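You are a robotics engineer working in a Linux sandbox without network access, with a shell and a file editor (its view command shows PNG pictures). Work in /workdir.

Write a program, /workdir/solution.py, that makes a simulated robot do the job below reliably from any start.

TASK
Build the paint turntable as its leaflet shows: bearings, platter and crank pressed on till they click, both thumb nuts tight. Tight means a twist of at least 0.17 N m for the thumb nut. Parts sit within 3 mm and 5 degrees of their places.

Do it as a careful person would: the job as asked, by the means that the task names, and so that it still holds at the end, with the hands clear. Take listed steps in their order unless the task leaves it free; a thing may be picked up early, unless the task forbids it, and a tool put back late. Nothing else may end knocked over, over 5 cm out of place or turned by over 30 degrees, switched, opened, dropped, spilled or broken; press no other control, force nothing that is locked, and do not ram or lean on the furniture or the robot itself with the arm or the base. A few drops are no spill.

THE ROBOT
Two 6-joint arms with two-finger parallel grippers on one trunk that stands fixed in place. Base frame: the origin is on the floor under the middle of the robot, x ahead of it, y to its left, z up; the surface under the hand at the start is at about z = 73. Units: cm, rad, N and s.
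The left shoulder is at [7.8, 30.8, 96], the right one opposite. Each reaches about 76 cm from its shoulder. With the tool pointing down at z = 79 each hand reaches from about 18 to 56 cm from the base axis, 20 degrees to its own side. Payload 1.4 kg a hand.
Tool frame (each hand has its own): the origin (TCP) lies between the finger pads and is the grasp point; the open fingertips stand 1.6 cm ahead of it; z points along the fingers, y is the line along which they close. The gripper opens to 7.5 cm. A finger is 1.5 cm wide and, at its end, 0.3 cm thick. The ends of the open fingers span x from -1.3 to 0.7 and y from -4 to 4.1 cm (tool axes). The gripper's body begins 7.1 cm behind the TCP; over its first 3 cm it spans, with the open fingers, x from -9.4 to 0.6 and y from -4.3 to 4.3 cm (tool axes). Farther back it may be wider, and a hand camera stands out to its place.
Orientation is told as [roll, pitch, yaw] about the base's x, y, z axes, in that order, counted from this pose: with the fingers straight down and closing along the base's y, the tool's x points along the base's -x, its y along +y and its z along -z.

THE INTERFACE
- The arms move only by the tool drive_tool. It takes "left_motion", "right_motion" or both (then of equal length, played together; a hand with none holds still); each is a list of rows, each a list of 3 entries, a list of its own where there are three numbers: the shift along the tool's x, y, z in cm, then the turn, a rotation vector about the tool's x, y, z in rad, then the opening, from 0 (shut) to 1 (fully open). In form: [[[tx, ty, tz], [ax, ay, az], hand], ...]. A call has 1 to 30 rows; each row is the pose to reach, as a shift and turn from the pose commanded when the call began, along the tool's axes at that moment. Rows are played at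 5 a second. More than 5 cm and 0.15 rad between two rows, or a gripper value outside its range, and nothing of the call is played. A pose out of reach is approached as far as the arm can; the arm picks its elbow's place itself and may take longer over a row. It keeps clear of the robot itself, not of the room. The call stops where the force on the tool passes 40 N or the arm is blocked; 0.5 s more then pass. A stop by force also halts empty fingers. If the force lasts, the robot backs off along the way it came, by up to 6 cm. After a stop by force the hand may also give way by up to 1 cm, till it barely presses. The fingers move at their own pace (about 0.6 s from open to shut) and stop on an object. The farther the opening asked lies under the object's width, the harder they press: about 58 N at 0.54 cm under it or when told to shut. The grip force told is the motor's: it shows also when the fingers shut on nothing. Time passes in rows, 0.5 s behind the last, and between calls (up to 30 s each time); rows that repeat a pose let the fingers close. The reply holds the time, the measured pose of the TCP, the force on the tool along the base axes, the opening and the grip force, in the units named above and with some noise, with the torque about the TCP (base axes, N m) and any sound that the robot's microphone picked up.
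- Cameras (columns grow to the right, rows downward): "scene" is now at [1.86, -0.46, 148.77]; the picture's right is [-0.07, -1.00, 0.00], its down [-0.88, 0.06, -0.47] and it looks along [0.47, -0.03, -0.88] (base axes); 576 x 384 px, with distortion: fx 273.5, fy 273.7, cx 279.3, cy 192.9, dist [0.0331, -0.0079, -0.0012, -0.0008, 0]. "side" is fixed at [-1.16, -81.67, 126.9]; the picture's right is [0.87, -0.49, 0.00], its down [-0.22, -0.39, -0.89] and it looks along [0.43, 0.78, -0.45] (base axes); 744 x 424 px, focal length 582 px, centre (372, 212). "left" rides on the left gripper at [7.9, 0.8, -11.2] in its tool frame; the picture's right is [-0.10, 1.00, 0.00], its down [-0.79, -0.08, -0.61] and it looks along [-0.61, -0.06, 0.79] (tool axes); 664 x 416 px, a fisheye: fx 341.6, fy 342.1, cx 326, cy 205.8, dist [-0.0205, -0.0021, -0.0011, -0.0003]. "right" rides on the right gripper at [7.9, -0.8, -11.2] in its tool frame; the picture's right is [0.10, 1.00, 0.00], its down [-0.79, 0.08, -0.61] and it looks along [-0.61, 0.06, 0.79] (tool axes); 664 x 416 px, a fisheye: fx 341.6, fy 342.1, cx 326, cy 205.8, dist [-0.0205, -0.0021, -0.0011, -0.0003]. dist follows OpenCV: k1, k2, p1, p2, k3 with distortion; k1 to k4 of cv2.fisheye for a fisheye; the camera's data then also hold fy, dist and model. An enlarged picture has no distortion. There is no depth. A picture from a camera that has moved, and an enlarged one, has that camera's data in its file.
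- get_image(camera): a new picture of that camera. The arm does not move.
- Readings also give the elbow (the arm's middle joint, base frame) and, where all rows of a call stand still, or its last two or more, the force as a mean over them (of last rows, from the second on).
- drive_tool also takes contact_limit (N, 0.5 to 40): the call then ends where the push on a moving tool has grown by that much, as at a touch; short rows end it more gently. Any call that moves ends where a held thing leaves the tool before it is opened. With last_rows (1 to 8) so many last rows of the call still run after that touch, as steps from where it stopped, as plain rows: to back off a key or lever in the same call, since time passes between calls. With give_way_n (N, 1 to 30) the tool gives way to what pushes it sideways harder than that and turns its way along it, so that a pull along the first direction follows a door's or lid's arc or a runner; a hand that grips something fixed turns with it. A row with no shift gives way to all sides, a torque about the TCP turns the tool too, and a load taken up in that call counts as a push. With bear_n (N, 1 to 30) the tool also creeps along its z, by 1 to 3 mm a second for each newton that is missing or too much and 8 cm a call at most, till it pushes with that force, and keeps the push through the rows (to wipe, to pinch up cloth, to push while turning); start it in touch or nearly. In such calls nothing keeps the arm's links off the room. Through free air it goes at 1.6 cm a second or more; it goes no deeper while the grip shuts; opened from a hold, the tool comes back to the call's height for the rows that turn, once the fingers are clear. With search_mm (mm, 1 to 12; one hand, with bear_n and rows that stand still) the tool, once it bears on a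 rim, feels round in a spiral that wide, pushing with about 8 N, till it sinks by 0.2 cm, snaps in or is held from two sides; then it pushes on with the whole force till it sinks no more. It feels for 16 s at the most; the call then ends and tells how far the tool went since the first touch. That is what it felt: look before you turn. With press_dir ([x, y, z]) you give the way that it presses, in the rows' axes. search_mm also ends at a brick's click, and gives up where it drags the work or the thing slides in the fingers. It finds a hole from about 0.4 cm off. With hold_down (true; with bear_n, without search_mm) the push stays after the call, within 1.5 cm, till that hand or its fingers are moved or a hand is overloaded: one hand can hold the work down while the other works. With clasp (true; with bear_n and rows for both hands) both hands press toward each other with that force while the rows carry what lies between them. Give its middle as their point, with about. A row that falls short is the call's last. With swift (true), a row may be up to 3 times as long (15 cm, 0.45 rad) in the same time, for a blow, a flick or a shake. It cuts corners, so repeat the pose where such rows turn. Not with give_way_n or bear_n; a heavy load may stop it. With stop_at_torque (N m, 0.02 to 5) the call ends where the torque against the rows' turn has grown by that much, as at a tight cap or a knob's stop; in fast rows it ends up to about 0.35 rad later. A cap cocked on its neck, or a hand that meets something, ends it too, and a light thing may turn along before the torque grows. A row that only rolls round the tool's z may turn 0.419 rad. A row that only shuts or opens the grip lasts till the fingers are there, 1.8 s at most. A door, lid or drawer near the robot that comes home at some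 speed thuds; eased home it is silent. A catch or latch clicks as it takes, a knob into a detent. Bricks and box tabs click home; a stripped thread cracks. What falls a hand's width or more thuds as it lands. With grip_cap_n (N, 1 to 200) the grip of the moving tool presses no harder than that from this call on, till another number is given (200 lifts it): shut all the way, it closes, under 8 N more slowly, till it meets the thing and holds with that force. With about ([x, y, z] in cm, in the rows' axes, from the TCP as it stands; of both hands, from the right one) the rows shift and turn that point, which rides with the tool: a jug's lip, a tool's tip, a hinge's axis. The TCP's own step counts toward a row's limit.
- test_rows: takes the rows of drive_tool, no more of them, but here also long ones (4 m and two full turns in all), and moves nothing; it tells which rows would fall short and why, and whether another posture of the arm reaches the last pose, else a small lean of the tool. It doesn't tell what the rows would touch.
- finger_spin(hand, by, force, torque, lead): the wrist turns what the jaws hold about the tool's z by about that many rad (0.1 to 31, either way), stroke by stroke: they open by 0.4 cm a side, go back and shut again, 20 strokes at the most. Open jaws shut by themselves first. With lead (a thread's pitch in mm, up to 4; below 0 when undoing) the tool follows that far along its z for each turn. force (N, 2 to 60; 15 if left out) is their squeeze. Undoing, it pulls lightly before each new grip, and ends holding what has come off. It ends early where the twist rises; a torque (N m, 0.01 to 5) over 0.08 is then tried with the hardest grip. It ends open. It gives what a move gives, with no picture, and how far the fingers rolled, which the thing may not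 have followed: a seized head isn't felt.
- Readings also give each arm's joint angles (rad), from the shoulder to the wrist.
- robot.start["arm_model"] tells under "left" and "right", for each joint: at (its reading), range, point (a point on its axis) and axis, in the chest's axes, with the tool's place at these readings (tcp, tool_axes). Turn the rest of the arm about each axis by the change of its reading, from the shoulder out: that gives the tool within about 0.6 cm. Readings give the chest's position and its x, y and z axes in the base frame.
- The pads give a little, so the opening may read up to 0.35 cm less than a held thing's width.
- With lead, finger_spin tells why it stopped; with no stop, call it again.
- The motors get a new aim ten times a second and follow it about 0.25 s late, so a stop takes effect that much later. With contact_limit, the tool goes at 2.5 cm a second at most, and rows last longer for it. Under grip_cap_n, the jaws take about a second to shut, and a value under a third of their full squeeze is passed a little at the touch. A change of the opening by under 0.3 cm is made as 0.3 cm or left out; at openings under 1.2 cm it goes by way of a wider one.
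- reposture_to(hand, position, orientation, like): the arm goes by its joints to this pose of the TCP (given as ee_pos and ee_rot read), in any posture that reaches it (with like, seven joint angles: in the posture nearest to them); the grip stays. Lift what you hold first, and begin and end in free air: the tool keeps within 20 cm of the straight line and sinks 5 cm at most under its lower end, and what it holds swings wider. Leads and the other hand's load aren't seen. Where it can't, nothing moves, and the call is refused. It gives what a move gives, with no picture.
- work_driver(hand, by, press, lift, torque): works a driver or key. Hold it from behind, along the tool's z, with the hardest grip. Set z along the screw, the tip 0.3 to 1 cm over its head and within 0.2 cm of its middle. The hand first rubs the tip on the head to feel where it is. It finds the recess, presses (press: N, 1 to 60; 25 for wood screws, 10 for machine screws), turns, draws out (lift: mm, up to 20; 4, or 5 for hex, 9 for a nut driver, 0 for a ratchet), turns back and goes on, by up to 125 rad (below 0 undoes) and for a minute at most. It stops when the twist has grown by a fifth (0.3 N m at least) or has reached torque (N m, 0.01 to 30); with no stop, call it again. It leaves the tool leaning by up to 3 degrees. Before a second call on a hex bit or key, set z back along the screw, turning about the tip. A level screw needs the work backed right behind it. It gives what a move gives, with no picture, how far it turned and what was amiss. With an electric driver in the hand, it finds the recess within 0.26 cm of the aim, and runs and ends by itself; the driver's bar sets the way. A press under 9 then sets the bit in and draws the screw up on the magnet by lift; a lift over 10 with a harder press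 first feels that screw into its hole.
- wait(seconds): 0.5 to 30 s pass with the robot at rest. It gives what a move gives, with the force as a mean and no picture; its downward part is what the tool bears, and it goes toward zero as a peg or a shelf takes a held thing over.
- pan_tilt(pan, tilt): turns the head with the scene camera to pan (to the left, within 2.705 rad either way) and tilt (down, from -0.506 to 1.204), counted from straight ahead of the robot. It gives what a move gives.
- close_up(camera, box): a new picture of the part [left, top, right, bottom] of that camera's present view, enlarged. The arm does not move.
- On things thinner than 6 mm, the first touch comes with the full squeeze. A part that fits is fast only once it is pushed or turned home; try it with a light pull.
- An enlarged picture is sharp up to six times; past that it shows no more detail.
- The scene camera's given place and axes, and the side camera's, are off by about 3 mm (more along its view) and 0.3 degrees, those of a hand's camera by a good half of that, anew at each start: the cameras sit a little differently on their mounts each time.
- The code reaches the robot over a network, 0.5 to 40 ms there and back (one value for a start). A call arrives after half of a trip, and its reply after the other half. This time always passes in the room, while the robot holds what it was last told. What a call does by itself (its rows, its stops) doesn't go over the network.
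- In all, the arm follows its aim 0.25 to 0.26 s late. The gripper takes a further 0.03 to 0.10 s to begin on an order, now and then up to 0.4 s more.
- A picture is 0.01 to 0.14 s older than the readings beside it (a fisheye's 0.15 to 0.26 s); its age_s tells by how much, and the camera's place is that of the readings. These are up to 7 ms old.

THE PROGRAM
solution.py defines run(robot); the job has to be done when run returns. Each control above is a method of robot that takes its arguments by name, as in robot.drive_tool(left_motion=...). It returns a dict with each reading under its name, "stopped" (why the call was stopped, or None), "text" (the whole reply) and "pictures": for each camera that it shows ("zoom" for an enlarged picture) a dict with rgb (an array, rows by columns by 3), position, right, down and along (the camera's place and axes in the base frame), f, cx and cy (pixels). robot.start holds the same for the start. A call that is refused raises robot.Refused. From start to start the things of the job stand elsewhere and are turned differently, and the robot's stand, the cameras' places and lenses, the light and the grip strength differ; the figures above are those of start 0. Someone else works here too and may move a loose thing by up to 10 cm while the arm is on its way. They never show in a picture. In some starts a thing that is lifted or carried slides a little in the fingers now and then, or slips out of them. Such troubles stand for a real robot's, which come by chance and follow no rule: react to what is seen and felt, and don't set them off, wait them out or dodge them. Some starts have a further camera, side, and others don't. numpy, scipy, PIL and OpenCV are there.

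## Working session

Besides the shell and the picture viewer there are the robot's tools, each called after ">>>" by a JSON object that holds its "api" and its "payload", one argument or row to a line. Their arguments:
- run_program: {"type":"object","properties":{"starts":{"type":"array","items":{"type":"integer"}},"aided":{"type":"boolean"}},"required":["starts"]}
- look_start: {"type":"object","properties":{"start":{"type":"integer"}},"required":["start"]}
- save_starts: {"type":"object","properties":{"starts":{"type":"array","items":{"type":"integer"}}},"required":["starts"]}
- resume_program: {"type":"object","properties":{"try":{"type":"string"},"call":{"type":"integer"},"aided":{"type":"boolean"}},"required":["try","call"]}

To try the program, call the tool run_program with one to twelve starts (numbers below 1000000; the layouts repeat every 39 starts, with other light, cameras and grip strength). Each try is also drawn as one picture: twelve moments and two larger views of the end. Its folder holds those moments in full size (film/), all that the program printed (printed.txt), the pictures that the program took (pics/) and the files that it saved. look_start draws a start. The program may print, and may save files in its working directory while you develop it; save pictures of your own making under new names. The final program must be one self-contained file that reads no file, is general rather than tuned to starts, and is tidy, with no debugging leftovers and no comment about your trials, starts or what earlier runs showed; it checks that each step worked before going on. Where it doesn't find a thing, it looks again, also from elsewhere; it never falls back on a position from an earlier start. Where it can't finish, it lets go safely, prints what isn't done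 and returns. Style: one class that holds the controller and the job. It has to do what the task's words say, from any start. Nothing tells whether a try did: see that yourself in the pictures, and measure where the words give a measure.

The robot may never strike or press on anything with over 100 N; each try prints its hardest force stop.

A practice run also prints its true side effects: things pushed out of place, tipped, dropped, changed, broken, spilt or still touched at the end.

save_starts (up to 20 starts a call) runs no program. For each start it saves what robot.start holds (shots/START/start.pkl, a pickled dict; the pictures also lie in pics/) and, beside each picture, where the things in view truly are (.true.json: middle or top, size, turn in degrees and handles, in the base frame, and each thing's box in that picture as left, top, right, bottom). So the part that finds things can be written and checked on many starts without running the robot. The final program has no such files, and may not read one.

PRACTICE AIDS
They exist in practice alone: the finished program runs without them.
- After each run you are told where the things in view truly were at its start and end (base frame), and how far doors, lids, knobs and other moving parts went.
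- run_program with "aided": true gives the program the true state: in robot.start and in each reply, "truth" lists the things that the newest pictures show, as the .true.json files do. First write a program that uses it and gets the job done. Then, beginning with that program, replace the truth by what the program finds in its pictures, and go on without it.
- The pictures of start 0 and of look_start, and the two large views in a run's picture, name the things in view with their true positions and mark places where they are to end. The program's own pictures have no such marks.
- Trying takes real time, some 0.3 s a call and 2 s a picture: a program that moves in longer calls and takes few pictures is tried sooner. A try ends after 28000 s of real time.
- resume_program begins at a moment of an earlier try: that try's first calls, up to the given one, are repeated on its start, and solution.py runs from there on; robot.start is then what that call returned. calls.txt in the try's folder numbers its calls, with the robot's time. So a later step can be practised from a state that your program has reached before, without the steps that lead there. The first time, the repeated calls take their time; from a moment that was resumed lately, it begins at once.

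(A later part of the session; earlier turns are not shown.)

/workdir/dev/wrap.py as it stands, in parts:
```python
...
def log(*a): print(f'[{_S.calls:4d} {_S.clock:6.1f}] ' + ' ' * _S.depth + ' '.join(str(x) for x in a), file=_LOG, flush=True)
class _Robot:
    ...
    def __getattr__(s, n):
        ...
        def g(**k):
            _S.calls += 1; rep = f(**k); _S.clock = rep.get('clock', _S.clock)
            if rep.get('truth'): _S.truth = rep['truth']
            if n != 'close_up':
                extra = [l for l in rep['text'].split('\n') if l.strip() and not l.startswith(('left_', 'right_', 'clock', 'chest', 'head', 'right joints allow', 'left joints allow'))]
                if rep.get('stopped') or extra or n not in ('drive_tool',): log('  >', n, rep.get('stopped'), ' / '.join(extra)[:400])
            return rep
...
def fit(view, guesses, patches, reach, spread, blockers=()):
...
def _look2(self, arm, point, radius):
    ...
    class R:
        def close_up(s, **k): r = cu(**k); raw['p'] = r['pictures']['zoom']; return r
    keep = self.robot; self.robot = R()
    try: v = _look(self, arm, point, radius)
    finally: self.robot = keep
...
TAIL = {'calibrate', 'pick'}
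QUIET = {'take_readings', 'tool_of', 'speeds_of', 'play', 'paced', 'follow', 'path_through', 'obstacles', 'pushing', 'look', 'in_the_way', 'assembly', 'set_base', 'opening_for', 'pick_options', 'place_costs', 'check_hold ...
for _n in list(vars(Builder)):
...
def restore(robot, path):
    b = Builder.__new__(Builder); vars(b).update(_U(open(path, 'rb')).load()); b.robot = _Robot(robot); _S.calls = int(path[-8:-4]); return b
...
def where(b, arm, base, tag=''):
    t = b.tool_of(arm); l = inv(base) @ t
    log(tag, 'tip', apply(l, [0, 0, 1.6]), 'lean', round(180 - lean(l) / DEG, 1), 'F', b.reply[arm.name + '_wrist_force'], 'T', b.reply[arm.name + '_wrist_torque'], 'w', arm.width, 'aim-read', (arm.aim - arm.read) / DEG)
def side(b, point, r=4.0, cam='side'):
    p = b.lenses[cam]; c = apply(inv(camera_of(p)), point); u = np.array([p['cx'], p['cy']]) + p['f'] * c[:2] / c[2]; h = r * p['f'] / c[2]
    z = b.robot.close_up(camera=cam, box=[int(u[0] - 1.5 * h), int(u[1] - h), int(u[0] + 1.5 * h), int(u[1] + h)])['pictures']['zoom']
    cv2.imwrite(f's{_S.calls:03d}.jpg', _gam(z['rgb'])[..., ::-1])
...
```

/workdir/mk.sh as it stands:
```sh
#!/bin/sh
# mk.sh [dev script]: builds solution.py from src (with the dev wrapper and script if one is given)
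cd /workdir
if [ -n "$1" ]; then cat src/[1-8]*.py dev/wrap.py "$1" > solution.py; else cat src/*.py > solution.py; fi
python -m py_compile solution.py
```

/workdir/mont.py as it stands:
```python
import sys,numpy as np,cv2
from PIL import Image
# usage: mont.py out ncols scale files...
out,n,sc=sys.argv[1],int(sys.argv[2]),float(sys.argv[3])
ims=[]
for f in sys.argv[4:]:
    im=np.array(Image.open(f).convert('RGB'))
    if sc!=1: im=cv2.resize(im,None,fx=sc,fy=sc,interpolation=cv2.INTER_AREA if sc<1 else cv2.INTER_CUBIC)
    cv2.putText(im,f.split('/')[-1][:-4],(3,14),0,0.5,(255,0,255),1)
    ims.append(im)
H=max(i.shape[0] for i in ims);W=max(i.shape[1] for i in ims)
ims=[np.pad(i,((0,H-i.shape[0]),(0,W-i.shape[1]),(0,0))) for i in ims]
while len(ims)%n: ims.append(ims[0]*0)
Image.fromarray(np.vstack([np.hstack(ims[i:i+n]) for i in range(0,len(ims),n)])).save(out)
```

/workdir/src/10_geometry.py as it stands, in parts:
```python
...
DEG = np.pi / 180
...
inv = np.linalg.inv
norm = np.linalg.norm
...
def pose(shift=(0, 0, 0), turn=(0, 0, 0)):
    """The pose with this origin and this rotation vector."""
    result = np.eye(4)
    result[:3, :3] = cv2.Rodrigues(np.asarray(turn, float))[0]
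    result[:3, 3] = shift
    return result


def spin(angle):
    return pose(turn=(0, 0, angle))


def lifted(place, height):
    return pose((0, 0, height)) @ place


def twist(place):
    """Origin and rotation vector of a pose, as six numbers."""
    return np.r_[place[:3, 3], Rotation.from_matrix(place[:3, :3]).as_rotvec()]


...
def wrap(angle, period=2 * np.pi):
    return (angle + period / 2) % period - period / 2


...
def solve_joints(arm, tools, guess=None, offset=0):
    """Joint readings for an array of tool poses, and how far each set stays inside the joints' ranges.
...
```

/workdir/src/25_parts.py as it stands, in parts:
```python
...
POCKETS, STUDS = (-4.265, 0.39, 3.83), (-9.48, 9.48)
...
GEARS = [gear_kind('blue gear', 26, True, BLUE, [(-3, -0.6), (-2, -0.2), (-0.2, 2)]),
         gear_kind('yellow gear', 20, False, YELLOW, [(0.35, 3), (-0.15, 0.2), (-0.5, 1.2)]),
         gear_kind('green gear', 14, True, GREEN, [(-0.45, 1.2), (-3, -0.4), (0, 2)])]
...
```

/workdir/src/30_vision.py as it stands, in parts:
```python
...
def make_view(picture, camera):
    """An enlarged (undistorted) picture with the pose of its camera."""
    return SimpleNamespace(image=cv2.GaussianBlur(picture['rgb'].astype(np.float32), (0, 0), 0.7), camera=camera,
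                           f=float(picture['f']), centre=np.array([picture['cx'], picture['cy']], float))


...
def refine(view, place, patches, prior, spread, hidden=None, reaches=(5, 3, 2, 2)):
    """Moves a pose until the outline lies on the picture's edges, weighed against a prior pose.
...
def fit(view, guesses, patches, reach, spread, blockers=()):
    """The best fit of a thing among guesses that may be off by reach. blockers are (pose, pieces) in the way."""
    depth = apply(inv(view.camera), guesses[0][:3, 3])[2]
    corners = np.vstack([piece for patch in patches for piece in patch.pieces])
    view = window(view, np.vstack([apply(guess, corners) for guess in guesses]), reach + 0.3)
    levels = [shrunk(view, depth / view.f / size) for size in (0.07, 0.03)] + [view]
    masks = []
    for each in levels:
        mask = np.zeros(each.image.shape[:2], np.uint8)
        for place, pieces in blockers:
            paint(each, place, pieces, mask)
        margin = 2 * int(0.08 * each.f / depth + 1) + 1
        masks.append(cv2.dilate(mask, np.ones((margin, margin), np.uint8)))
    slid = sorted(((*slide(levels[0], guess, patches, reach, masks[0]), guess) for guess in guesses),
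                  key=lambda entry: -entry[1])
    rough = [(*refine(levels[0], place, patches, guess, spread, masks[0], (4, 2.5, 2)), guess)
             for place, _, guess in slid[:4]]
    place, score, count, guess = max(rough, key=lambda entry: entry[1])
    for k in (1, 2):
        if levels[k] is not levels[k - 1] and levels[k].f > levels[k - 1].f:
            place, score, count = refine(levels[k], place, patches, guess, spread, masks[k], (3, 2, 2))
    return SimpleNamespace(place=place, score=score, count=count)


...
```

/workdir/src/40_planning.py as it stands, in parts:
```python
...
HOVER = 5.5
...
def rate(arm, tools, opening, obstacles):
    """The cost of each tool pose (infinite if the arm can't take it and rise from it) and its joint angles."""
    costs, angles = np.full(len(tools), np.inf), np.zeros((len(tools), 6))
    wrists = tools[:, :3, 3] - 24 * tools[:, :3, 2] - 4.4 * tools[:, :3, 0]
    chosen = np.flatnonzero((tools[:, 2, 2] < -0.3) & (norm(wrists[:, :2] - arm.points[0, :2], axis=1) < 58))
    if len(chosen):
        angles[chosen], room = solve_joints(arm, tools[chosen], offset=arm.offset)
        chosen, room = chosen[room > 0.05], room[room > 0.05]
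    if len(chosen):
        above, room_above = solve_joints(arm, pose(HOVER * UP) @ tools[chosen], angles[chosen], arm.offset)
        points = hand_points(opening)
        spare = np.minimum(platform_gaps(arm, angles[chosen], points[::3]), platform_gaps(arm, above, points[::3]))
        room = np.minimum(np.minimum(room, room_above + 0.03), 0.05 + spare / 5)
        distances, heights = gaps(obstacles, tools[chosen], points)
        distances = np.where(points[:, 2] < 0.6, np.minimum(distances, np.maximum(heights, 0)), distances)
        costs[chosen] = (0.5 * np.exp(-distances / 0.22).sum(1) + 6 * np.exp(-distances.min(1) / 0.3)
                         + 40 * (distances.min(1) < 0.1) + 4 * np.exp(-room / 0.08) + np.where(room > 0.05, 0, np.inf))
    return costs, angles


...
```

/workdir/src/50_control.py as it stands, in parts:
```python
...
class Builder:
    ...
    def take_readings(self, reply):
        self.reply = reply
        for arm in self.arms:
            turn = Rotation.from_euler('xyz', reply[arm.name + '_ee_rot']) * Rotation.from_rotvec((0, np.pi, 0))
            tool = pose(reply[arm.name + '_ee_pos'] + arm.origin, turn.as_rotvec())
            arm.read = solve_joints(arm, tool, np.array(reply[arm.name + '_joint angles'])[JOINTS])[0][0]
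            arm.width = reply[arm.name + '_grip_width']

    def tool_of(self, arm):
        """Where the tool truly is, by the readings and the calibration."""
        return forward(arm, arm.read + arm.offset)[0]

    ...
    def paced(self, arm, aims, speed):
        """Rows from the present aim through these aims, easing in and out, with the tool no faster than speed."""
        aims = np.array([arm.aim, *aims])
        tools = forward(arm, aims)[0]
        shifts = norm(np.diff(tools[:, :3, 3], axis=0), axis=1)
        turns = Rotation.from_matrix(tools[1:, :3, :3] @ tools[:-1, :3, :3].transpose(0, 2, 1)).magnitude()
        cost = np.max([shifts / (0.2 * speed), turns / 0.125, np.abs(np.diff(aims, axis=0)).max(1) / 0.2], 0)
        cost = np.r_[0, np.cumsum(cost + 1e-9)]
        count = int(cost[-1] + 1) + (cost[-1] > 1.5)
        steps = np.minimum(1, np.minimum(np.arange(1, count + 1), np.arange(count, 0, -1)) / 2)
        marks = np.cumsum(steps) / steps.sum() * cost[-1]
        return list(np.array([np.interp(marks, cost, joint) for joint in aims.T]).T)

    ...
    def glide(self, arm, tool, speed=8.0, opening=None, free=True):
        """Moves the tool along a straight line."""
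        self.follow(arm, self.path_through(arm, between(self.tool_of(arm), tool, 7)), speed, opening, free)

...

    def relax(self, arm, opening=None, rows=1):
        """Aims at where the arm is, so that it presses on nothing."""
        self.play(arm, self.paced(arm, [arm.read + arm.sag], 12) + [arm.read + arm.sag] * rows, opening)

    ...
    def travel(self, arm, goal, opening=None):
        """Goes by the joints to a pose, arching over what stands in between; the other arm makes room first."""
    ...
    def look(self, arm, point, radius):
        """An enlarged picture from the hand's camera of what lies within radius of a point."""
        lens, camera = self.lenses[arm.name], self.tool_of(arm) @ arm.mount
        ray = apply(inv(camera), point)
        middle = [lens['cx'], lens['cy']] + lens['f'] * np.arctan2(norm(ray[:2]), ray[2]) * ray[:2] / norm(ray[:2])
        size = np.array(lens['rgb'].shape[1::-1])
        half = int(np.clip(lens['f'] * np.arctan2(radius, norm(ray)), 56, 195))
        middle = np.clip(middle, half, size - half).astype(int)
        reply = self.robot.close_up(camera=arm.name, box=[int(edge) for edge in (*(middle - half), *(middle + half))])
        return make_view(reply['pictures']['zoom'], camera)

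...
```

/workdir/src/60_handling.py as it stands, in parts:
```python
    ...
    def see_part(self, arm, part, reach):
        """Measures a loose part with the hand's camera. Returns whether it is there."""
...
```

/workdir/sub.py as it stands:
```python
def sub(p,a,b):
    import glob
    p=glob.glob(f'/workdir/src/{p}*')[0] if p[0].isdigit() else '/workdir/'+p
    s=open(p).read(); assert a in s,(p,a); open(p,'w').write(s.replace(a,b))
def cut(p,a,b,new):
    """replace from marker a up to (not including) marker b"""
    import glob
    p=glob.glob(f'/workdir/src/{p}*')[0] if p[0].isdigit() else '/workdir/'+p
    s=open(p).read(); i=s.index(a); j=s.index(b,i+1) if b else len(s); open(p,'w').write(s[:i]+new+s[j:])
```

```bash
cd /workdir && tail -30 runs/027_start12/log.txt | cut -c1-220; ls runs/027_start12 | head -100 | tr '\n' ' '; sed -n 1,30p runs/027_start12/log.txt | cut -c1-220; cat dev/load.py
```

```text
[ 123  152.0]   fit pic123 score 0.56 n 235 d(mm) [-0.03  0.01 -0.01] (deg) [0.06 0.22 0.04] at [ 36.48 -13.6   74.79] lean 0.1
[ 123  152.0]   fit pic123 score 0.67 n 614 d(mm) [ 0.01 -0.38 -0.27] (deg) [ 0.01 -0.    0.08] at [35.75 -9.94 74.45] lean 0.2
[ 123  152.0]  observe(right, False)  w 2.49 F [-3.4, -0.1, -0.2] part [3.73 0.3  0.35] lean 0.1 hd 91.0
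[ 124  153.7] lower(right, 0.55, 1)  w 2.49 F [-3.8, -2.4, 3.5] part [ 3.78 -0.01 -0.14] lean 0.8 hd 91.0
[ 125  153.7] fit pic125 score 0.53 n 235 d(mm) [-0.07  0.01  0.01] (deg) [0.07 0.33 0.04] at [ 36.17 -13.7   74.31] lean 1.2
[ 125  153.7] fit pic125 score 0.67 n 584 d(mm) [-0.17 -0.47 -1.03] (deg) [-0.04 -0.01  0.06] at [35.7  -9.92 74.35] lean 0.2
[ 125  153.7] CHECK bearing off(mm) [-0.31  0.22 -0.34] lean 1.1 hd 91.0 ray [ 0.06 -0.28  0.96] F [-3.8, -2.4, 3.5]
[ 125  153.7] let_go(right)
[ 128  157.0] glide(right, [ 36.47 -13.63  77.47], 10.00)  tcp [ 36.73 -13.57  77.58] w 3.47 F [1.5, 0.0, -2.6] err(mm) [2.55 0.65 1.15] deg [-0.12 -0.4   0.05]
[ 128  157.0] press_bearing(right, bearing)
[ 129  158.1]  glide(right, [ 36.08 -13.73  77.28], 5)  tcp [ 35.95 -13.84  77.22] w 3.47 F [6.6, 1.9, -2.6] err(mm) [-1.34 -1.09 -0.64] deg [ 0.13  0.52 -0.11]
[ 131  159.0]  fit pic131 score 0.68 n 663 d(mm) [-0.11  0.66 -1.47] (deg) [-0.06  0.13 -0.13] at [35.77 -9.91 74.45] lean 0.1
[ 132  160.3]  glide(right, [ 36.35 -13.62  76.87], 4)  tcp [ 36.49 -13.62  76.85] w 1.57 F [-7.3, -2.5, 1.2] err(mm) [ 1.42 -0.   -0.29] deg [ 0.05 -0.11 -0.17]
[ 133  161.4]  nudge(right, [-0.52  0.    1.6 ], [ 36.21 -13.71  74.84])  w 1.57 F [-2.0, -1.5, 0.9] pulses 1 d(mm) [2.32 1.19 4.54] brk [0.94 1.18 0.9 ]
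[ 134  163.1]  lower(right, 0.50, 3)  w 1.57 F [-5.0, -2.4, 4.7]
[ 134  163.1]  push_home(right)
[ 135  164.9]   push(right, 9)  w 1.57 F [-0.6, -1.9, 10.7]
[ 136  166.4]   push(right, 15)  w 1.57 F [1.2, 0.3, 17.5]
[ 137  167.9]      > drive_tool None heard: snap
[ 137  167.9]   push(right, 21)  w 1.57 F [2.0, 0.7, 22.7]
[ 140  172.1] glide(right, [ 36.23 -13.71  82.06], 10.00)  tcp [ 36.13 -13.79  81.97] w 1.57 F [0.4, -0.8, -3.6] err(mm) [-0.95 -0.83 -0.9 ] deg [-0.07  0.23  0.  ]
[ 140  172.1] CHECKPOINT 140
[ 140  172.1] plan(blue gear, [35.28 -5.67 74.1 ], [right,left]) -> right c1.0 [0. 0. 8.] 
[ 140  172.1] pick(right, blue gear, [52.15 -8.61 77.08])
[ 141  174.4]  travel(right, [0.41 1.14 0.65 1.18 1.6  0.43], 2.98)  tcp [51.78 -8.73 81.89] w 2.97 F [-10.0, -3.9, -2.5] q [23.32 67.03 36.21 68.83 91.12 24.47] miss [-0.07  1.5  -1.27  1.31 -0.38 -0.25]
[ 142  174.4]  fit pic142 score 0.69 n 401 d(mm) [ 4.17  0.28 11.24] (deg) [-0.31 -2.28  0.24] at [52.59 -8.52 74.12] lean 1.6
[ 143  175.6]  glide(right, [52.41 -8.53 81.89])  tcp [52.14 -8.51 81.67] w 2.97 F [-11.5, -3.9, -0.1] err(mm) [-2.72  0.21 -2.22] deg [0.05 0.4  0.01]
[ 144  177.4]  glide(right, [52.41 -8.53 79.79], 5)  tcp [52.37 -8.5  79.94] w 2.97 F [11.7, 3.9, -0.1] err(mm) [-0.46  0.3   1.51] deg [ 0.06 -0.01  0.27]
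[ 145  177.4]  fit pic145 score 0.04 n 343 d(mm) [-2.2   3.83  1.12] (deg) [-1.44  0.73 -1.71] at [52.32 -8.17 74.23] lean 1.7
[ 145  177.4]  !! pick Setback the blue gear is not where it was
calls.txt ck0028.pkl ck0040.pkl ck0065.pkl ck0075.pkl ck0101.pkl ck0111.pkl ck0140.pkl film film.png log.txt pics printed.txt solution.py v011.jpg v011.pkl v012.jpg v012.pkl v014.jpg v014.pkl v016.jpg v016.pkl v018.jpg v018.pkl v021.jpg v021.pkl v022.jpg v022.pkl v024.jpg v024.pkl v026.jpg v026.pkl v028.jpg v028.pkl v030.jpg v030.pkl v032.jpg v032.pkl v039.jpg v039.pkl v041.jpg v041.pkl v044.jpg v044.pkl v047.jpg v047.pkl v049.jpg v049.pkl v055.jpg v055.pkl v067.jpg v067.pkl v070.jpg v070.pkl v074.jpg v074.pkl v076.jpg v076.pkl v084.jpg v084.pkl v086.jpg v086.pkl v088.jpg v088.pkl v094.jpg v094.pkl v103.jpg v103.pkl v106.jpg v106.pkl v110.jpg v110.pkl v112.jpg v112.pkl v120.jpg v120.pkl v123.jpg v123.pkl v125.jpg v125.pkl v131.jpg v131.pkl v142.jpg v142.pkl v145.jpg v145.pkl [   0    0.0] survey()
[   1    3.4]  travel(right, [-1.35  0.05  1.8   1.15  1.57  0.  ])  tcp [ 11.69 -57.01  97.  ] w 7.5 F [2.0, -3.6, 1.9] q [-77.78   2.55 103.39  65.52  90.49  -0.19] miss [-0.43 -0.31  0.26 -0.37  0.49 -0.19]
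[   2    6.5]  travel(left, [-1.35  0.05  1.8   1.15  1.57  0.  ])  tcp [12.06 56.81 97.  ] w 7.5 F [2.6, 6.1, 2.7] q [-77.35   2.65 103.3   65.87  89.79  -0.28] miss [ 0.   -0.21  0.17 -0.02 -0.21 -0.28]
[   3    7.7]    > pan_tilt None 
[   9    7.7] calibrate(left)
[  10   18.3]  travel(left, [0.93 0.93 0.91 1.15 1.57 0.01], 7.50)  tcp [33.85 -8.11 86.56] w 7.5 F [-6.1, 8.8, -1.2] q [53.74 53.08 52.72 66.48 90.3   2.21] miss [ 0.26 -0.36  0.64  0.58  0.17  1.38]
[  11   18.3]  fit pic11 score 0.57 n 114 d(mm) [ 0.7  -1.42 -1.21] (deg) [-0.05  0.1   0.05] at [33.69 -8.13 86.67] lean 172.4
[  12   18.3]  fit pic12 score 0.33 n 518 d(mm) [28.04 -6.64  7.94] (deg) [ 2.4  -6.05 -0.66] at [ 36.01 -12.66  75.39] lean 6.5
[  13   21.2]  travel(left, [ 0.95  0.89  0.94  1.1   1.44 -0.78], 7.50)  tcp [35.86 -7.06 86.15] w 7.5 F [7.5, -9.3, 1.3] q [ 54.    51.67  54.35  63.07  82.17 -44.41] miss [-0.17  0.5   0.26 -0.15 -0.2   0.18]
[  14   21.2]  fit pic14 score 0.39 n 517 d(mm) [ 4.35 -1.35  1.26] (deg) [-0.15 -0.69 -0.49] at [35.8  -9.69 74.73] lean 0.7
[  15   23.9]  travel(left, [0.97 0.34 2.04 0.06 1.55 0.03], 7.50)  tcp [31.31 -4.22 84.5 ] w 7.5 F [4.5, -4.2, -1.4] q [ 55.19  19.73 116.23   4.45  89.16   0.58] miss [-0.13  0.05 -0.63  1.09  0.19 -0.96]
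[  16   23.9]  fit pic16 score 0.25 n 566 d(mm) [-3.27  4.11  5.01] (deg) [-0.17 -1.94  1.41] at [36.23 -8.9  75.1 ] lean 1.9
[  17   26.6]  travel(left, [0.96 0.98 0.78 1.18 1.65 0.82], 7.50)  tcp [ 34.31 -10.27  86.64] w 7.5 F [-7.4, 11.2, -2.1] q [54.79 55.67 45.5  66.54 94.88 46.84] miss [-0.38 -0.35  0.7  -1.04  0.39 -0.31]
[  18   26.6]  fit pic18 score 0.62 n 593 d(mm) [-5.12 -6.75 -3.25] (deg) [-1.11  1.92  1.73] at [35.13 -8.83 74.27] lean 2.2
[  18   26.6] =calibrate  offset [-1.02  0.89  0.28  3.81  1.88 -0.24] mount [  7.92   0.87 -11.18] origin [ 0.77 -0.34  0.13] base [36.39 -9.81 74.6 ] -83.7 fr [0.4  1.48 1.09 0.92 0.61 0.69] sag [-0.05  0.15 -0.46  0.0
[  18   26.6] calibrate(right)
[  19   32.7]   travel(left, [-1.35  0.05  1.8   1.15  1.57  0.  ])  tcp [11.44 55.27 96.79] w 7.5 F [2.5, 4.6, 2.2] q [-77.52   2.76 103.08  65.47  89.85   0.17] miss [-0.18 -0.11 -0.05 -0.42 -0.15  0.17]
[  20   37.1]  travel(right, [0.61 0.56 1.55 1.03 1.57 0.02], 7.50)  tcp [34.93 -9.13 86.67] w 7.5 F [-6.1, -4.2, -0.4] q [35.06 32.49 88.83 59.04 88.96  2.18] miss [ 0.35  0.37 -0.   -0.   -1.05  1.08]
[  21   37.1]  fit pic21 score 0.62 n 115 d(mm) [-3.85  1.44  1.85] (deg) [-0.09  0.02  0.05] at [35.17 -8.8  86.49] lean 178.8
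[  22   37.1]  fit pic22 score 0.40 n 480 d(mm) [-10.39   3.81   1.11] (deg) [ 0.45  2.3  -1.36] at [36.65 -8.73 74.71] lean 2.3
[  23   39.8]  travel(right, [0.6  0.41 1.76 0.84 1.65 0.83], 7.50)  tcp [34.24 -8.46 86.36] w 7.5 F [5.7, 5.3, -0.1] q [ 34.84  23.77 101.18  47.99  94.49  46.91] miss [ 0.26  0.12  0.17 -0.03 -0.02 -0.85]
[  24   39.8]  fit pic24 score 0.56 n 568 d(mm) [ 2.28  3.82 -0.24] (deg) [ 2.21  0.38 -0.96] at [36.76 -9.99 74.58] lean 2.2
[  25   42.5]  travel(right, [ 0.62 -0.1   2.58  0.03  1.57  0.06], 7.50)  tcp [ 29.78 -12.91  84.51] w 7.5 F [4.7, 2.5, -0.6] q [ 35.67  -6.31 147.49   2.28  89.62   3.44] miss [ 0.21 -0.32 -0.2   0.68 -0.2   0.17]
[  26   42.5]  fit pic26 score 0.51 n 544 d(mm) [-2.55  4.06  6.61] (deg) [ 2.01 -0.02  0.35] at [36.62 -9.64 75.26] lean 2.0
[  27   45.2]  travel(right, [ 0.59  0.37  1.82  0.8   1.44 -0.77], 7.50)  tcp [ 35.06 -11.78  86.31] w 7.5 F [-6.8, -3.0, -1.0] q [ 33.76  21.41 104.42  45.38  82.51 -43.51] miss [-0.02  0.22  0.16 -0.28 -0.1   0.35]
[  28   45.2]  fit pic28 score 0.56 n 449 d(mm) [ 3.36 -5.08 -2.55] (deg) [-0.31 -0.31  0.55] at [ 35.26 -10.5   74.34] lean 0.4
[  28   45.2] =calibrate  offset [ 0.23 -0.06  0.77  1.99  1.21 -1.24] mount [  8.19  -0.9  -11.39] origin [ 0.66  0.45 -0.02] base [36.39 -9.81 74.6 ] -83.7 fr [0.32 1.22 0.89 0.77 0.67 0.62] sag [ 0.04 -0.03 -0.15  0.0
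[  28   45.2] CHECKPOINT 28
[  28   45.2] plan(bearing, [35.92 -5.57 74.1 ], [right,left]) -> right c57.0 [  0.   0. -16.] 
[  28   45.2] plan(bearing, [35.92 -5.57 74.1 ], [right,left]) -> left c53.3 [  0.  45. -16.] 
import glob,pickle,time,sys,os
for _f in sorted(glob.glob('/workdir/src/*.py')): exec(compile(open(_f).read(),_f,'exec')) if os.path.basename(_f)<'50' else None
exec(compile(''.join(open(_f).read() for _f in sorted(glob.glob('/workdir/src/[5-9]*.py'))),'cls','exec'))
sys.path.insert(0,'/workdir')
from summ2 import things_of
np.set_printoptions(precision=2,suppress=True,linewidth=170)
def dec(p):
    p=dict(p); p['rgb']=cv2.imdecode(p['png'],1); return p
def rec_of(s): return pickle.load(open(sorted(glob.glob(f'/workdir/runs/01[5-9]_start{s}/rec.pkl'))[-1],'rb'))
def gam(im): return (255*(np.clip(im,0,255)/255)**.8).astype(np.uint8)
def dots(im,u,col=(255,0,255),r=10):
    for p in u:
        if np.abs(p).max()<5000: cv2.circle(im,tuple(np.round(p*16).astype(int)),r,col,-1,cv2.LINE_AA,4)
    return im
def crop(view,place,patches,size=360,hidden=None,text='',grow=1.3):
    u=pixels(view,outline(view,place,patches)[0])
    if len(u)==0: u=np.array([[0,0],view.image.shape[1::-1]])
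    c=(u.min(0)+u.max(0))/2; s=(u.max(0)-u.min(0)).max()*grow+10; sc=size/s
    M=np.array([[sc,0,size/2-c[0]*sc],[0,sc,size/2-c[1]*sc]])
    im=cv2.warpAffine(gam(view.image),M,(size,size),flags=cv2.INTER_CUBIC)
    u=pixels(view,outline(view,place,patches,hidden)[0]); dots(im,u*sc+M[:,2],r=8)
    for i,t in enumerate(text.split('\n')): cv2.putText(im,t,(3,13+14*i),0,.42,(0,0,0),3);cv2.putText(im,t,(3,13+14*i),0,.42,(255,255,0),1)
    return im
def sheet(ims,n,out='/workdir/pics/m.png'):
    ims=list(ims); H=max(i.shape[0] for i in ims);W=max(i.shape[1] for i in ims)
    ims=[np.pad(i,((0,H-i.shape[0]),(0,W-i.shape[1]),(0,0))) for i in ims]
    while len(ims)%n: ims.append(ims[0]*0)
    cv2.imwrite(out,np.vstack([np.hstack(ims[i:i+n]) for i in range(0,len(ims),n)])[...,::-1])
```

```bash
cd /workdir && R=runs/027_start12; python mont.py pics/m.png 3 0.6 $R/v142.jpg $R/v145.jpg $R/v012.jpg $R/v014.jpg $R/v016.jpg $R/v018.jpg 2>&1 | tail -1
```

```text
(no output)
```

View /workdir/pics/m.png

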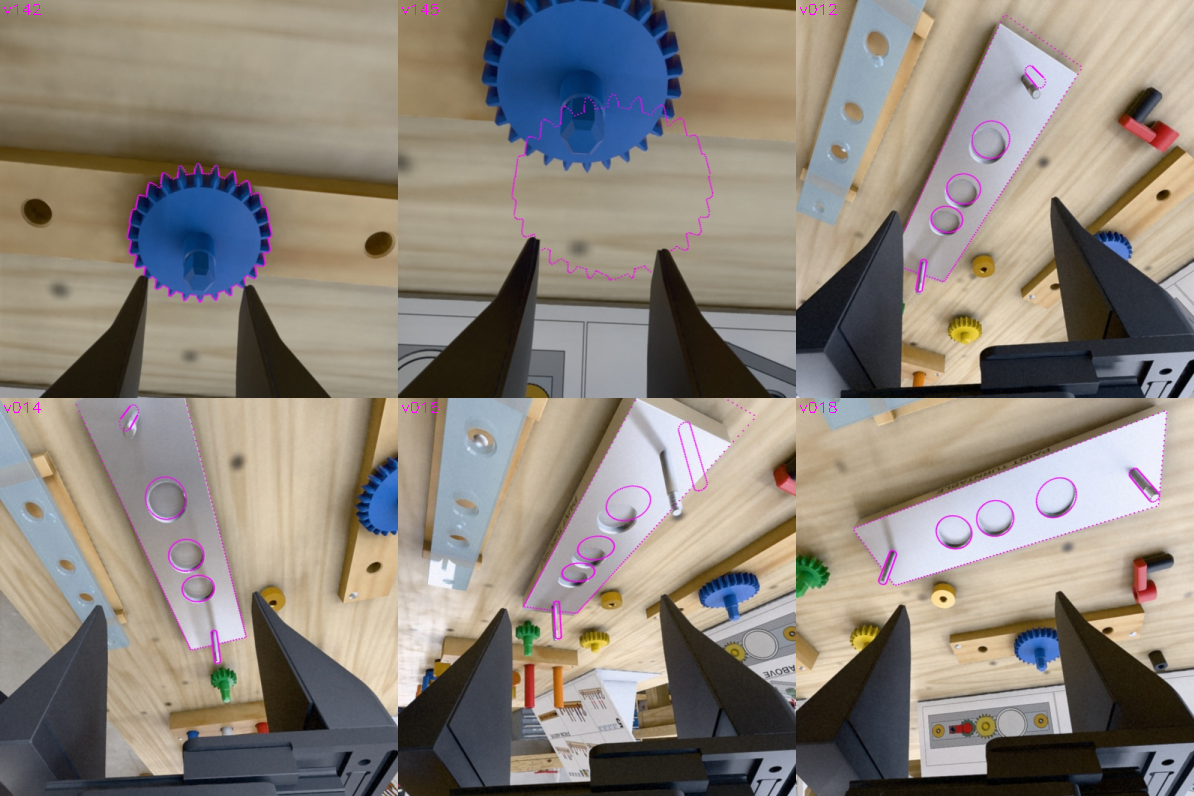

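```bash
cd /workdir && R=runs/027_start12; ls $R/pics | tail -6; tail -8 $R/calls.txt | cut -c1-250; for f in $(ls $R/pics/*.json | tail -2); do echo $f; cat $f | tr -d '\n ' | cut -c1-600; echo; done; python - <<'E'
import pickle,numpy as np
np.set_printoptions(precision=3,suppress=True)
for n in (142,145):
    d=pickle.load(open(f'/workdir/runs/027_start12/v{n}.pkl','rb')) if 0 else None
E
```

```text
154_zoom.json
154_zoom.png
166_zoom.json
166_zoom.png
170_zoom.json
170_zoom.png
138 169.4 s drive_tool
139 170.4 s drive_tool
140 172.1 s drive_tool
141 174.4 s drive_tool
142 174.4 s close_up
143 175.6 s drive_tool
144 177.4 s drive_tool
145 177.4 s close_up
runs/027_start12/pics/166_zoom.json
{"position":[42.83,-9.46,92.15],"right":[-0.0779,0.9966,0.026],"down":[0.7001,0.0362,0.7131],"along":[0.7098,0.0738,-0.7006],"f":806.0,"cx":319.3,"cy":571.0,"age_s":0.175}

runs/027_start12/pics/170_zoom.json
{"position":[42.86,-9.17,89.61],"right":[-0.0719,0.997,0.0262],"down":[0.649,0.0267,0.7604],"along":[0.7574,0.0717,-0.649],"f":985.6,"cx":324.8,"cy":532.2,"age_s":0.165}
```

View /workdir/runs/027_start12/film.png

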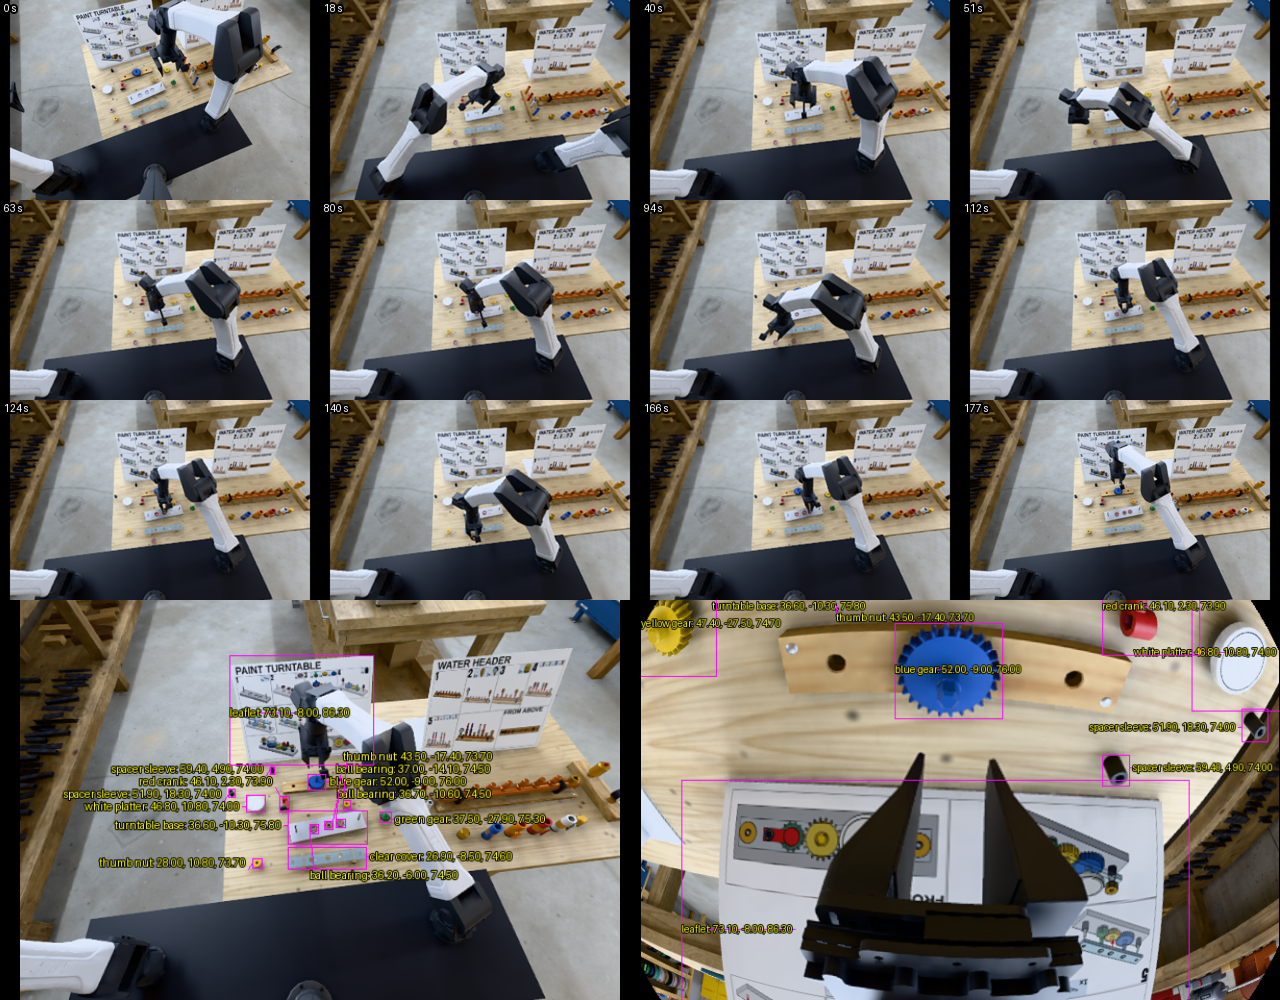

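```bash
cd /workdir && cat > dev/x4.py <<'E'
def run(robot):
    b = restore(robot, '/workdir/runs/027_start12/ck0140.pkl'); arm = b.arms[0]
    part = [p for p in b.parts if p.kind is GEARS[0]][0]
    plan = b.plan(part, b.base.place @ pose((POCKETS[0], 0, -0.5)), [arm]); tool = plan.tool
    b.travel(arm, solve_joints(arm, lifted(tool, HOVER), offset=arm.offset)[0][0], 2.98)
    p0 = part.place.copy()
    def see(tag):
        for k in range(2):
            part.place = p0.copy(); b.see_part(arm, part, 3.5); log(tag, k, 'q', arm.read / DEG, 'raw', b.reply['right_joint angles'], b.reply['right_ee_pos'], b.reply['right_ee_rot'], b.reply['right_elbow'])
            b.take_readings(b.robot.wait(seconds=1))
        side(b, b.tool_of(arm)[:3, 3], 8)
    see('hover')
    b.glide(arm, pose((0.6, 0.2, 0)) @ b.tool_of(arm)); see('out')
    b.glide(arm, lifted(tool, 2.8), 5); see('down')
    b.glide(arm, lifted(tool, 2.8) @ pose(turn=(0, -0.04, 0)), 5); see('tilt')
    b.glide(arm, lifted(tool, 2.8) @ pose(turn=(0, -0.12, 0)), 5); see('tilt')
    b.glide(arm, lifted(tool, 2.8) @ pose(turn=(0, 0.06, 0)), 5); see('tilt')
E
./mk.sh dev/x4.py
```

```text
(no output)
```

>>> {"api": "resume_program", "payload": {
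  "try": "runs/027_start12",
  "call": 140
}}

```text
start 12: the program ran to its end; ended at 201 s after 36 calls; force stops 0; side effects: none; picture: runs/028_start12/film.png
truly, at the start (base frame, cm): turntable base middle [36.6, -10.3, 75.8], turned -84.0 degrees; blue gear middle [52.0, -9.0, 76.0], turned -90.0 degrees; yellow gear middle [47.4, -27.5, 74.7], turned -9.0 degrees; green gear middle [37.5, -27.9, 75.3], turned 158.0 degrees; spacer sleeve middle [51.9, 18.3, 74.0], turned 34.0 degrees; spacer sleeve middle [59.4, 4.9, 74.0], turned -28.0 degrees; clear cover middle [26.9, -8.5, 74.6], turned -89.0 degrees; ball bearing middle [33.9, 11.6, 73.4], turned 151.0 degrees; ball bearing middle [21.7, 7.3, 73.4], turned -113.0 degrees; ball bearing middle [21.2, -2.5, 73.4], turned -124.0 degrees; thumb nut middle [28.0, 10.8, 73.7], turned 15.0 degrees; thumb nut middle [43.5, -17.4, 73.7], turned 87.0 degrees; white platter middle [46.8, 10.8, 74.0], turned 134.0 degrees; red crank middle [46.1, 2.3, 73.9], turned -174.0 degrees; blue pipe middle [31.5, -38.5, 78.1], turned 90.0 degrees; white pipe middle [36.5, -38.5, 78.1], turned 90.0 degrees
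truly, at the end (base frame, cm): turntable base middle [36.6, -10.3, 75.8], turned -84.0 degrees; blue gear middle [52.0, -9.0, 76.0], turned -90.0 degrees; yellow gear middle [47.4, -27.5, 74.7], turned -9.0 degrees; green gear middle [37.5, -27.9, 75.3], turned 158.0 degrees; spacer sleeve middle [51.9, 18.3, 74.0], turned 34.0 degrees; spacer sleeve middle [59.4, 4.9, 74.0], turned -28.0 degrees; clear cover middle [26.9, -8.5, 74.6], turned -89.0 degrees; ball bearing middle [36.2, -6.0, 74.5], turned 68.0 degrees; ball bearing middle [36.7, -10.6, 74.5], turned -67.0 degrees; ball bearing middle [37.0, -14.1, 74.5], turned -116.0 degrees; thumb nut middle [28.0, 10.8, 73.7], turned 15.0 degrees; thumb nut middle [43.5, -17.4, 73.7], turned 87.0 degrees; white platter middle [46.8, 10.8, 74.0], turned 134.0 degrees; red crank middle [46.1, 2.3, 73.9], turned -174.0 degrees; leaflet middle [73.1, -8.0, 86.3], turned -90.0 degrees; orange pipe middle [46.5, -38.5, 78.1], turned 90.0 degrees
```

```bash
cd /workdir && R=runs/028_start12; grep -v "> wait" $R/log.txt | cut -c1-260; ls $R/s*.jpg
```

```text
[ 140    0.0] plan(blue gear, [35.28 -5.67 74.1 ], [right]) -> right c1.0 [0. 0. 8.] 
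[ 141  174.3] travel(right, [0.41 1.14 0.65 1.18 1.6  0.43], 2.98)  tcp [51.97 -8.64 82.44] w 2.97 F [-12.0, -4.4, -0.8] q [23.33 65.84 37.21 68.02 91.17 24.65] miss [-0.05  0.32 -0.27  0.5  -0.33 -0.07]
[ 142  174.3] fit pic142 score 0.71 n 415 d(mm) [ 6.47  0.99 13.91] (deg) [-0.15 -2.87  0.13] at [52.81 -8.42 74.39] lean 2.2
[ 142  174.3] hover 0 q [23.33 65.84 37.21 68.02 91.17 24.65] raw [0.407, 1.15, 0.0, 0.649, 1.187, 1.59, 0.429] [52.32, -8.4, 82.73] [0.047, -0.15, -0.028] [30.0, -19.69, 106.8]
[ 144  176.0] fit pic144 score 0.69 n 438 d(mm) [-1.13 -0.93  4.59] (deg) [-0.5  -1.38  0.37] at [52.07 -8.7  73.46] lean 0.7
[ 144  176.0] hover 1 q [23.32 65.98 36.46 68.33 91.22 24.84] raw [0.407, 1.15, 0.0, 0.639, 1.19, 1.592, 0.433] [52.47, -8.35, 82.94] [0.049, -0.155, -0.032] [30.0, -19.69, 106.8]
[ 147  178.6] glide(right, [52.75 -8.39 82.64])  tcp [53.   -8.19 82.81] w 2.97 F [-10.2, -4.7, -0.7] err(mm) [2.53 1.94 1.66] deg [-0.4  -0.63 -0.07]
[ 148  178.6] fit pic148 score 0.69 n 437 d(mm) [12.25  3.73 16.46] (deg) [ 0.08 -3.28  0.47] at [53.35 -8.08 74.64] lean 2.6
[ 148  178.6] out 0 q [23.31 70.36 27.42 72.25 91.11 24.72] raw [0.407, 1.223, 0.0, 0.485, 1.257, 1.59, 0.433] [53.32, -7.97, 83.12] [0.056, -0.166, -0.031] [30.6, -19.39, 105.01]
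[ 150  180.2] fit pic150 score 0.69 n 443 d(mm) [5.01 1.73 6.06] (deg) [-0.5  -1.35  0.5 ] at [52.65 -8.36 73.61] lean 0.7
[ 150  180.2] out 1 q [23.34 70.94 26.17 73.68 91.13 24.75] raw [0.407, 1.236, 0.0, 0.461, 1.285, 1.59, 0.433] [53.06, -8.05, 83.16] [0.05, -0.154, -0.03] [30.7, -19.3, 104.69]
[ 153  183.9] glide(right, [52.15 -8.61 79.88], 5)  tcp [52.14 -8.55 79.9 ] w 2.97 F [11.5, 5.7, -0.3] err(mm) [-0.15  0.56  0.21] deg [-0.04 -0.    0.05]
[ 154  183.9] fit pic154 score 0.70 n 436 d(mm) [-21.06  -5.83 -10.52] (deg) [-1.55  1.91  0.49] at [50.13 -9.43 71.97] lean 2.9
[ 154  183.9] down 0 q [23.44 66.13 42.38 61.99 91.47 24.82] raw [0.408, 1.155, 0.0, 0.737, 1.086, 1.595, 0.433] [52.51, -8.3, 80.2] [0.047, -0.161, -0.03] [29.99, -19.6, 106.61]
[ 156  185.6] fit pic156 score 0.70 n 357 d(mm) [-2.24 -0.01  6.08] (deg) [-0.4  -1.34  0.59] at [51.95 -8.62 73.62] lean 0.7
[ 156  185.6] down 1 q [23.42 66.13 42.87 61.76 91.46 24.76] raw [0.408, 1.155, 0.0, 0.745, 1.08, 1.595, 0.433] [52.4, -8.37, 79.99] [0.045, -0.157, -0.029] [29.99, -19.58, 106.72]
[ 159  188.2] glide(right, [52.15 -8.61 79.88], 5)  tcp [51.99 -8.66 79.54] w 2.97 F [11.4, 5.2, -1.4] err(mm) [-1.6  -0.48 -3.39] deg [ 0.21  0.63 -0.11]
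[ 160  188.2] fit pic160 score 0.69 n 349 d(mm) [-0.87  2.72  6.2 ] (deg) [-0.35 -1.84  0.77] at [52.05 -8.34 73.63] lean 1.2
[ 160  188.2] tilt 0 q [23.7  63.21 48.83 57.05 92.4  24.85] raw [0.414, 1.101, 0.0, 0.855, 0.995, 1.613, 0.433] [52.38, -8.39, 79.86] [0.043, -0.19, -0.028] [29.4, -19.71, 107.89]
[ 162  189.8] fit pic162 score 0.69 n 363 d(mm) [-3.51  2.23  6.4 ] (deg) [-0.39 -1.26  0.8 ] at [51.79 -8.42 73.65] lean 0.6
[ 162  189.8] tilt 1 q [23.73 62.99 49.31 56.57 92.45 24.85] raw [0.414, 1.098, 0.0, 0.862, 0.986, 1.613, 0.433] [52.41, -8.37, 79.84] [0.044, -0.194, -0.028] [29.4, -19.81, 108.0]
[ 165  192.6] glide(right, [52.15 -8.61 79.88], 5)  tcp [51.99 -8.67 79.74] w 2.97 F [9.7, 3.6, -1.4] err(mm) [-1.59 -0.62 -1.36] deg [0.06 0.26 0.02]
[ 166  192.6] fit pic166 score 0.70 n 343 d(mm) [-0.82  2.3   6.41] (deg) [-0.46 -2.15  0.53] at [52.06 -8.38 73.65] lean 1.5
[ 166  192.6] tilt 0 q [24.32 56.83 60.68 47.03 94.38 25.23] raw [0.424, 0.991, 0.0, 1.059, 0.822, 1.648, 0.44] [52.4, -8.38, 80.14] [0.049, -0.276, -0.033] [28.0, -20.09, 110.39]
[ 168  194.3] fit pic168 score 0.70 n 362 d(mm) [-4.29  1.62  6.01] (deg) [-0.38 -1.5   0.67] at [51.72 -8.49 73.61] lean 0.8
[ 168  194.3] tilt 1 q [24.31 56.74 60.89 46.65 94.37 25.19] raw [0.424, 0.991, 0.0, 1.059, 0.817, 1.648, 0.44] [52.47, -8.36, 80.14] [0.051, -0.28, -0.033] [28.02, -20.08, 110.5]
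[ 171  197.9] glide(right, [52.15 -8.61 79.88], 5)  tcp [52.24 -8.43 80.14] w 2.97 F [-11.2, -4.1, 0.4] err(mm) [0.91 1.78 2.63] deg [-0.19 -0.82 -0.62]
[ 172  197.9] fit pic172 score 0.67 n 262 d(mm) [18.    6.46 25.1 ] (deg) [ 0.86 -4.74  0.58] at [53.9  -7.74 75.5 ] lean 4.2
[ 172  197.9] tilt 0 q [23.18 72.57 29.3  70.97 90.26 23.98] raw [0.405, 1.26, 0.0, 0.522, 1.232, 1.574, 0.419] [52.58, -8.2, 80.4] [0.047, -0.116, -0.017] [31.0, -19.31, 104.1]
[ 174  199.6] fit pic174 score 0.70 n 347 d(mm) [1.64 0.94 5.22] (deg) [-0.15 -1.13  0.62] at [52.32 -8.48 73.53] lean 0.5
[ 174  199.6] tilt 1 q [23.13 72.69 29.44 71.51 90.2  23.86] raw [0.403, 1.269, 0.0, 0.515, 1.248, 1.574, 0.417] [52.3, -8.36, 80.25] [0.042, -0.103, -0.015] [31.0, -19.3, 103.9]
runs/028_start12/s146.jpg
runs/028_start12/s152.jpg
runs/028_start12/s158.jpg
runs/028_start12/s164.jpg
runs/028_start12/s170.jpg
runs/028_start12/s176.jpg
```

```bash
cd /workdir && python - <<'E'
from sub import *
sub('50',"cost = np.max([shifts / (0.2 * speed), turns / 0.125, np.abs(np.diff(aims, axis=0)).max(1) / 0.2], 0)",
 "swings = np.abs(np.diff(aims, axis=0))[:, :5].max(1)\n        cost = np.max([shifts / (0.2 * speed), turns / 0.125, swings / (0.009 * speed)], 0)")
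sub('50','''        lens, camera = self.lenses[arm.name], self.tool_of(arm) @ arm.mount
''','''        self.settle(arm)
        lens, camera = self.lenses[arm.name], self.tool_of(arm) @ arm.mount
''')
sub('50','''    def relax(self''','''    def settle(self, arm):
        """Waits till the arm stands still."""
        for _ in range(4):
            before = self.tool_of(arm)
            self.take_readings(self.robot.wait(seconds=0.5))
            if norm((self.tool_of(arm) - before)[:3, 3]) < 0.1:
                return

    def relax(self''')
sub('40',"+ np.where(room > 0.05, 0, np.inf))","+ np.where(room > 0.05, 0, np.inf)\n                         + 4 * np.exp((0.5 - above[:, 2]) / 0.2))")
sub('dev/wrap.py',"'wanted_turn', 'relax'}","'wanted_turn', 'relax', 'settle'}")
sub('dev/wrap.py',"n not in ('drive_tool',)","n not in ('drive_tool', 'wait')")
sub('dev/wrap.py',"""        def close_up(s, **k): r = cu(**k); raw['p'] = r['pictures']['zoom']; return r
""","""        def close_up(s, **k): r = cu(**k); raw['p'] = r['pictures']['zoom']; return r
        def wait(s, **k): return keep.wait(**k)
""")
E
cat > dev/t18.py <<'E'
exec(open('/workdir/dev/load.py').read())
class U(pickle.Unpickler): pass
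ims=[]
for n in (12,14,16,18,22,24,26,28):
    d=pickle.load(open(f'/workdir/runs/027_start12/v{n:03d}.pkl','rb')); f=d['fits'][0]
    v=make_view(dict(rgb=cv2.imdecode(d['jpg'],1),f=d['f'],cx=d['centre'][0],cy=d['centre'][1]),d['camera'])
    t=time.time(); m=fit(v,f['guesses'],f['patches'],f['reach'],f['spread'],f['blockers'])
    print(n,round(f['score'],2),round(m.score,2),m.count,twist(inv(f['guesses'][0])@m.place)*[1,1,1,57,57,57],round(time.time()-t,2))
E
python dev/t18.py; python - <<'E'
import pickle,glob
r=pickle.load(open(sorted(glob.glob('/workdir/runs/01[5-9]_start12/rec.pkl'))[-1],'rb'))
print(type(r), r.keys() if isinstance(r,dict) else len(r))
for k,v in r.items(): print(k, type(v), len(v) if hasattr(v,'__len__') else '', (list(v[0].keys()) if isinstance(v,list) and v and isinstance(v[0],dict) else ''))
E
```

```text
12 0.33 0.33 518 [ 2.8  -0.66  0.8   2.34 -6.02 -0.66] 0.12
14 0.39 0.4 517 [ 0.46 -0.14  0.12 -0.17 -0.61 -0.51] 0.04
16 0.25 0.24 564 [-0.26  0.5   0.38  0.86 -2.5   1.19] 0.04
18 0.62 0.61 592 [-0.51 -0.67 -0.33 -1.1   1.9   1.72] 0.04
22 0.4 0.36 480 [-1.07  0.35  0.22 -0.18  2.35 -1.32] 0.14
24 0.56 0.55 568 [ 0.23  0.38 -0.02  2.19  0.38 -0.95] 0.04
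26 0.51 0.51 544 [-0.26  0.41  0.66  2.   -0.02  0.35] 0.04
28 0.56 0.55 449 [ 0.34 -0.51 -0.26 -0.32 -0.3   0.55] 0.04
<class 'dict'> dict_keys(['start', 'tiles', 'views', 'scene'])
start <class 'dict'> 24 
tiles <class 'list'> 6 ['position', 'right', 'down', 'along', 'f', 'cx', 'cy', 'age_s', 'png']
views <class 'list'> 12 
scene <class 'dict'> 12 
```

```bash
cd /workdir && python - <<'E'
from sub import *
sub('30','''    rough = [(*refine(levels[0], place, patches, guess, spread, masks[0], (4, 2.5, 2)), guess)
             for place, _, guess in slid[:4]]
''','''    wide = norm(np.ptp(corners, axis=0)) * max(spread[3:]) > 0.9
    rough = [(*refine(levels[0], place, patches, guess, spread, masks[0], reaches), guess) for place, _, guess in slid[:4]
             for reaches in [(4, 2.5, 2), (8, 6, 4, 3, 2), (14, 11, 8, 6, 4, 3, 2)][:3 if wide else 1]]
''')
E
python dev/t18.py
cat > dev/t19.py <<'E'
exec(open('/workdir/dev/load.py').read())
rng=np.random.default_rng(0)
for n in (12,14,16,18,22,24,26,28):
    d=pickle.load(open(f'/workdir/runs/027_start12/v{n:03d}.pkl','rb')); f=d['fits'][0]
    v=make_view(dict(rgb=cv2.imdecode(d['jpg'],1),f=d['f'],cx=d['centre'][0],cy=d['centre'][1]),d['camera'])
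    m=fit(v,f['guesses'],f['patches'],f['reach'],f['spread'],f['blockers']); ok=0;sc=[]
    for k in range(12):
        g=v.camera@pose(rng.normal(0,.5,3),rng.normal(0,.045,3))@inv(v.camera)@m.place
        r=fit(v,[g@spin(t) for t in (0,-.05,.05,-.1,.1)],f['patches'],4,f['spread'],f['blockers']); e=twist(inv(m.place)@r.place)
        good=norm(e[:3])<.15 and norm(e[3:])<.02; ok+=good
        if not good: sc.append(round(r.score,2))
    print(n,round(m.score,2),ok,sc)
E
python dev/t19.py
```

```text
12 0.33 0.57 510 [ 3.28 -0.67  0.91  0.78 -4.83 -0.31] 0.34
14 0.39 0.58 515 [ 0.74 -0.17  0.03 -0.33  0.24 -0.69] 0.09
16 0.25 0.28 571 [-0.04  0.24  0.8  -1.59 -2.37  1.07] 0.1
18 0.62 0.61 593 [-0.51 -0.67 -0.33 -1.1   1.9   1.72] 0.1
22 0.4 0.55 476 [-0.96  0.45 -0.13  2.22  2.51 -1.29] 0.35
24 0.56 0.55 568 [ 0.23  0.38 -0.02  2.19  0.38 -0.96] 0.09
26 0.51 0.51 544 [-0.26  0.41  0.66  2.   -0.02  0.35] 0.09
28 0.56 0.55 449 [ 0.34 -0.51 -0.26 -0.31 -0.31  0.55] 0.08
12 0.57 12 []
14 0.58 12 []
16 0.28 0 [0.21, 0.26, 0.39, 0.52, 0.52, 0.27, 0.39, 0.52, 0.28, 0.28, 0.52, 0.39]
18 0.61 11 [0.32]
22 0.55 11 [0.28]
24 0.55 12 []
26 0.51 12 []
28 0.55 12 []
```

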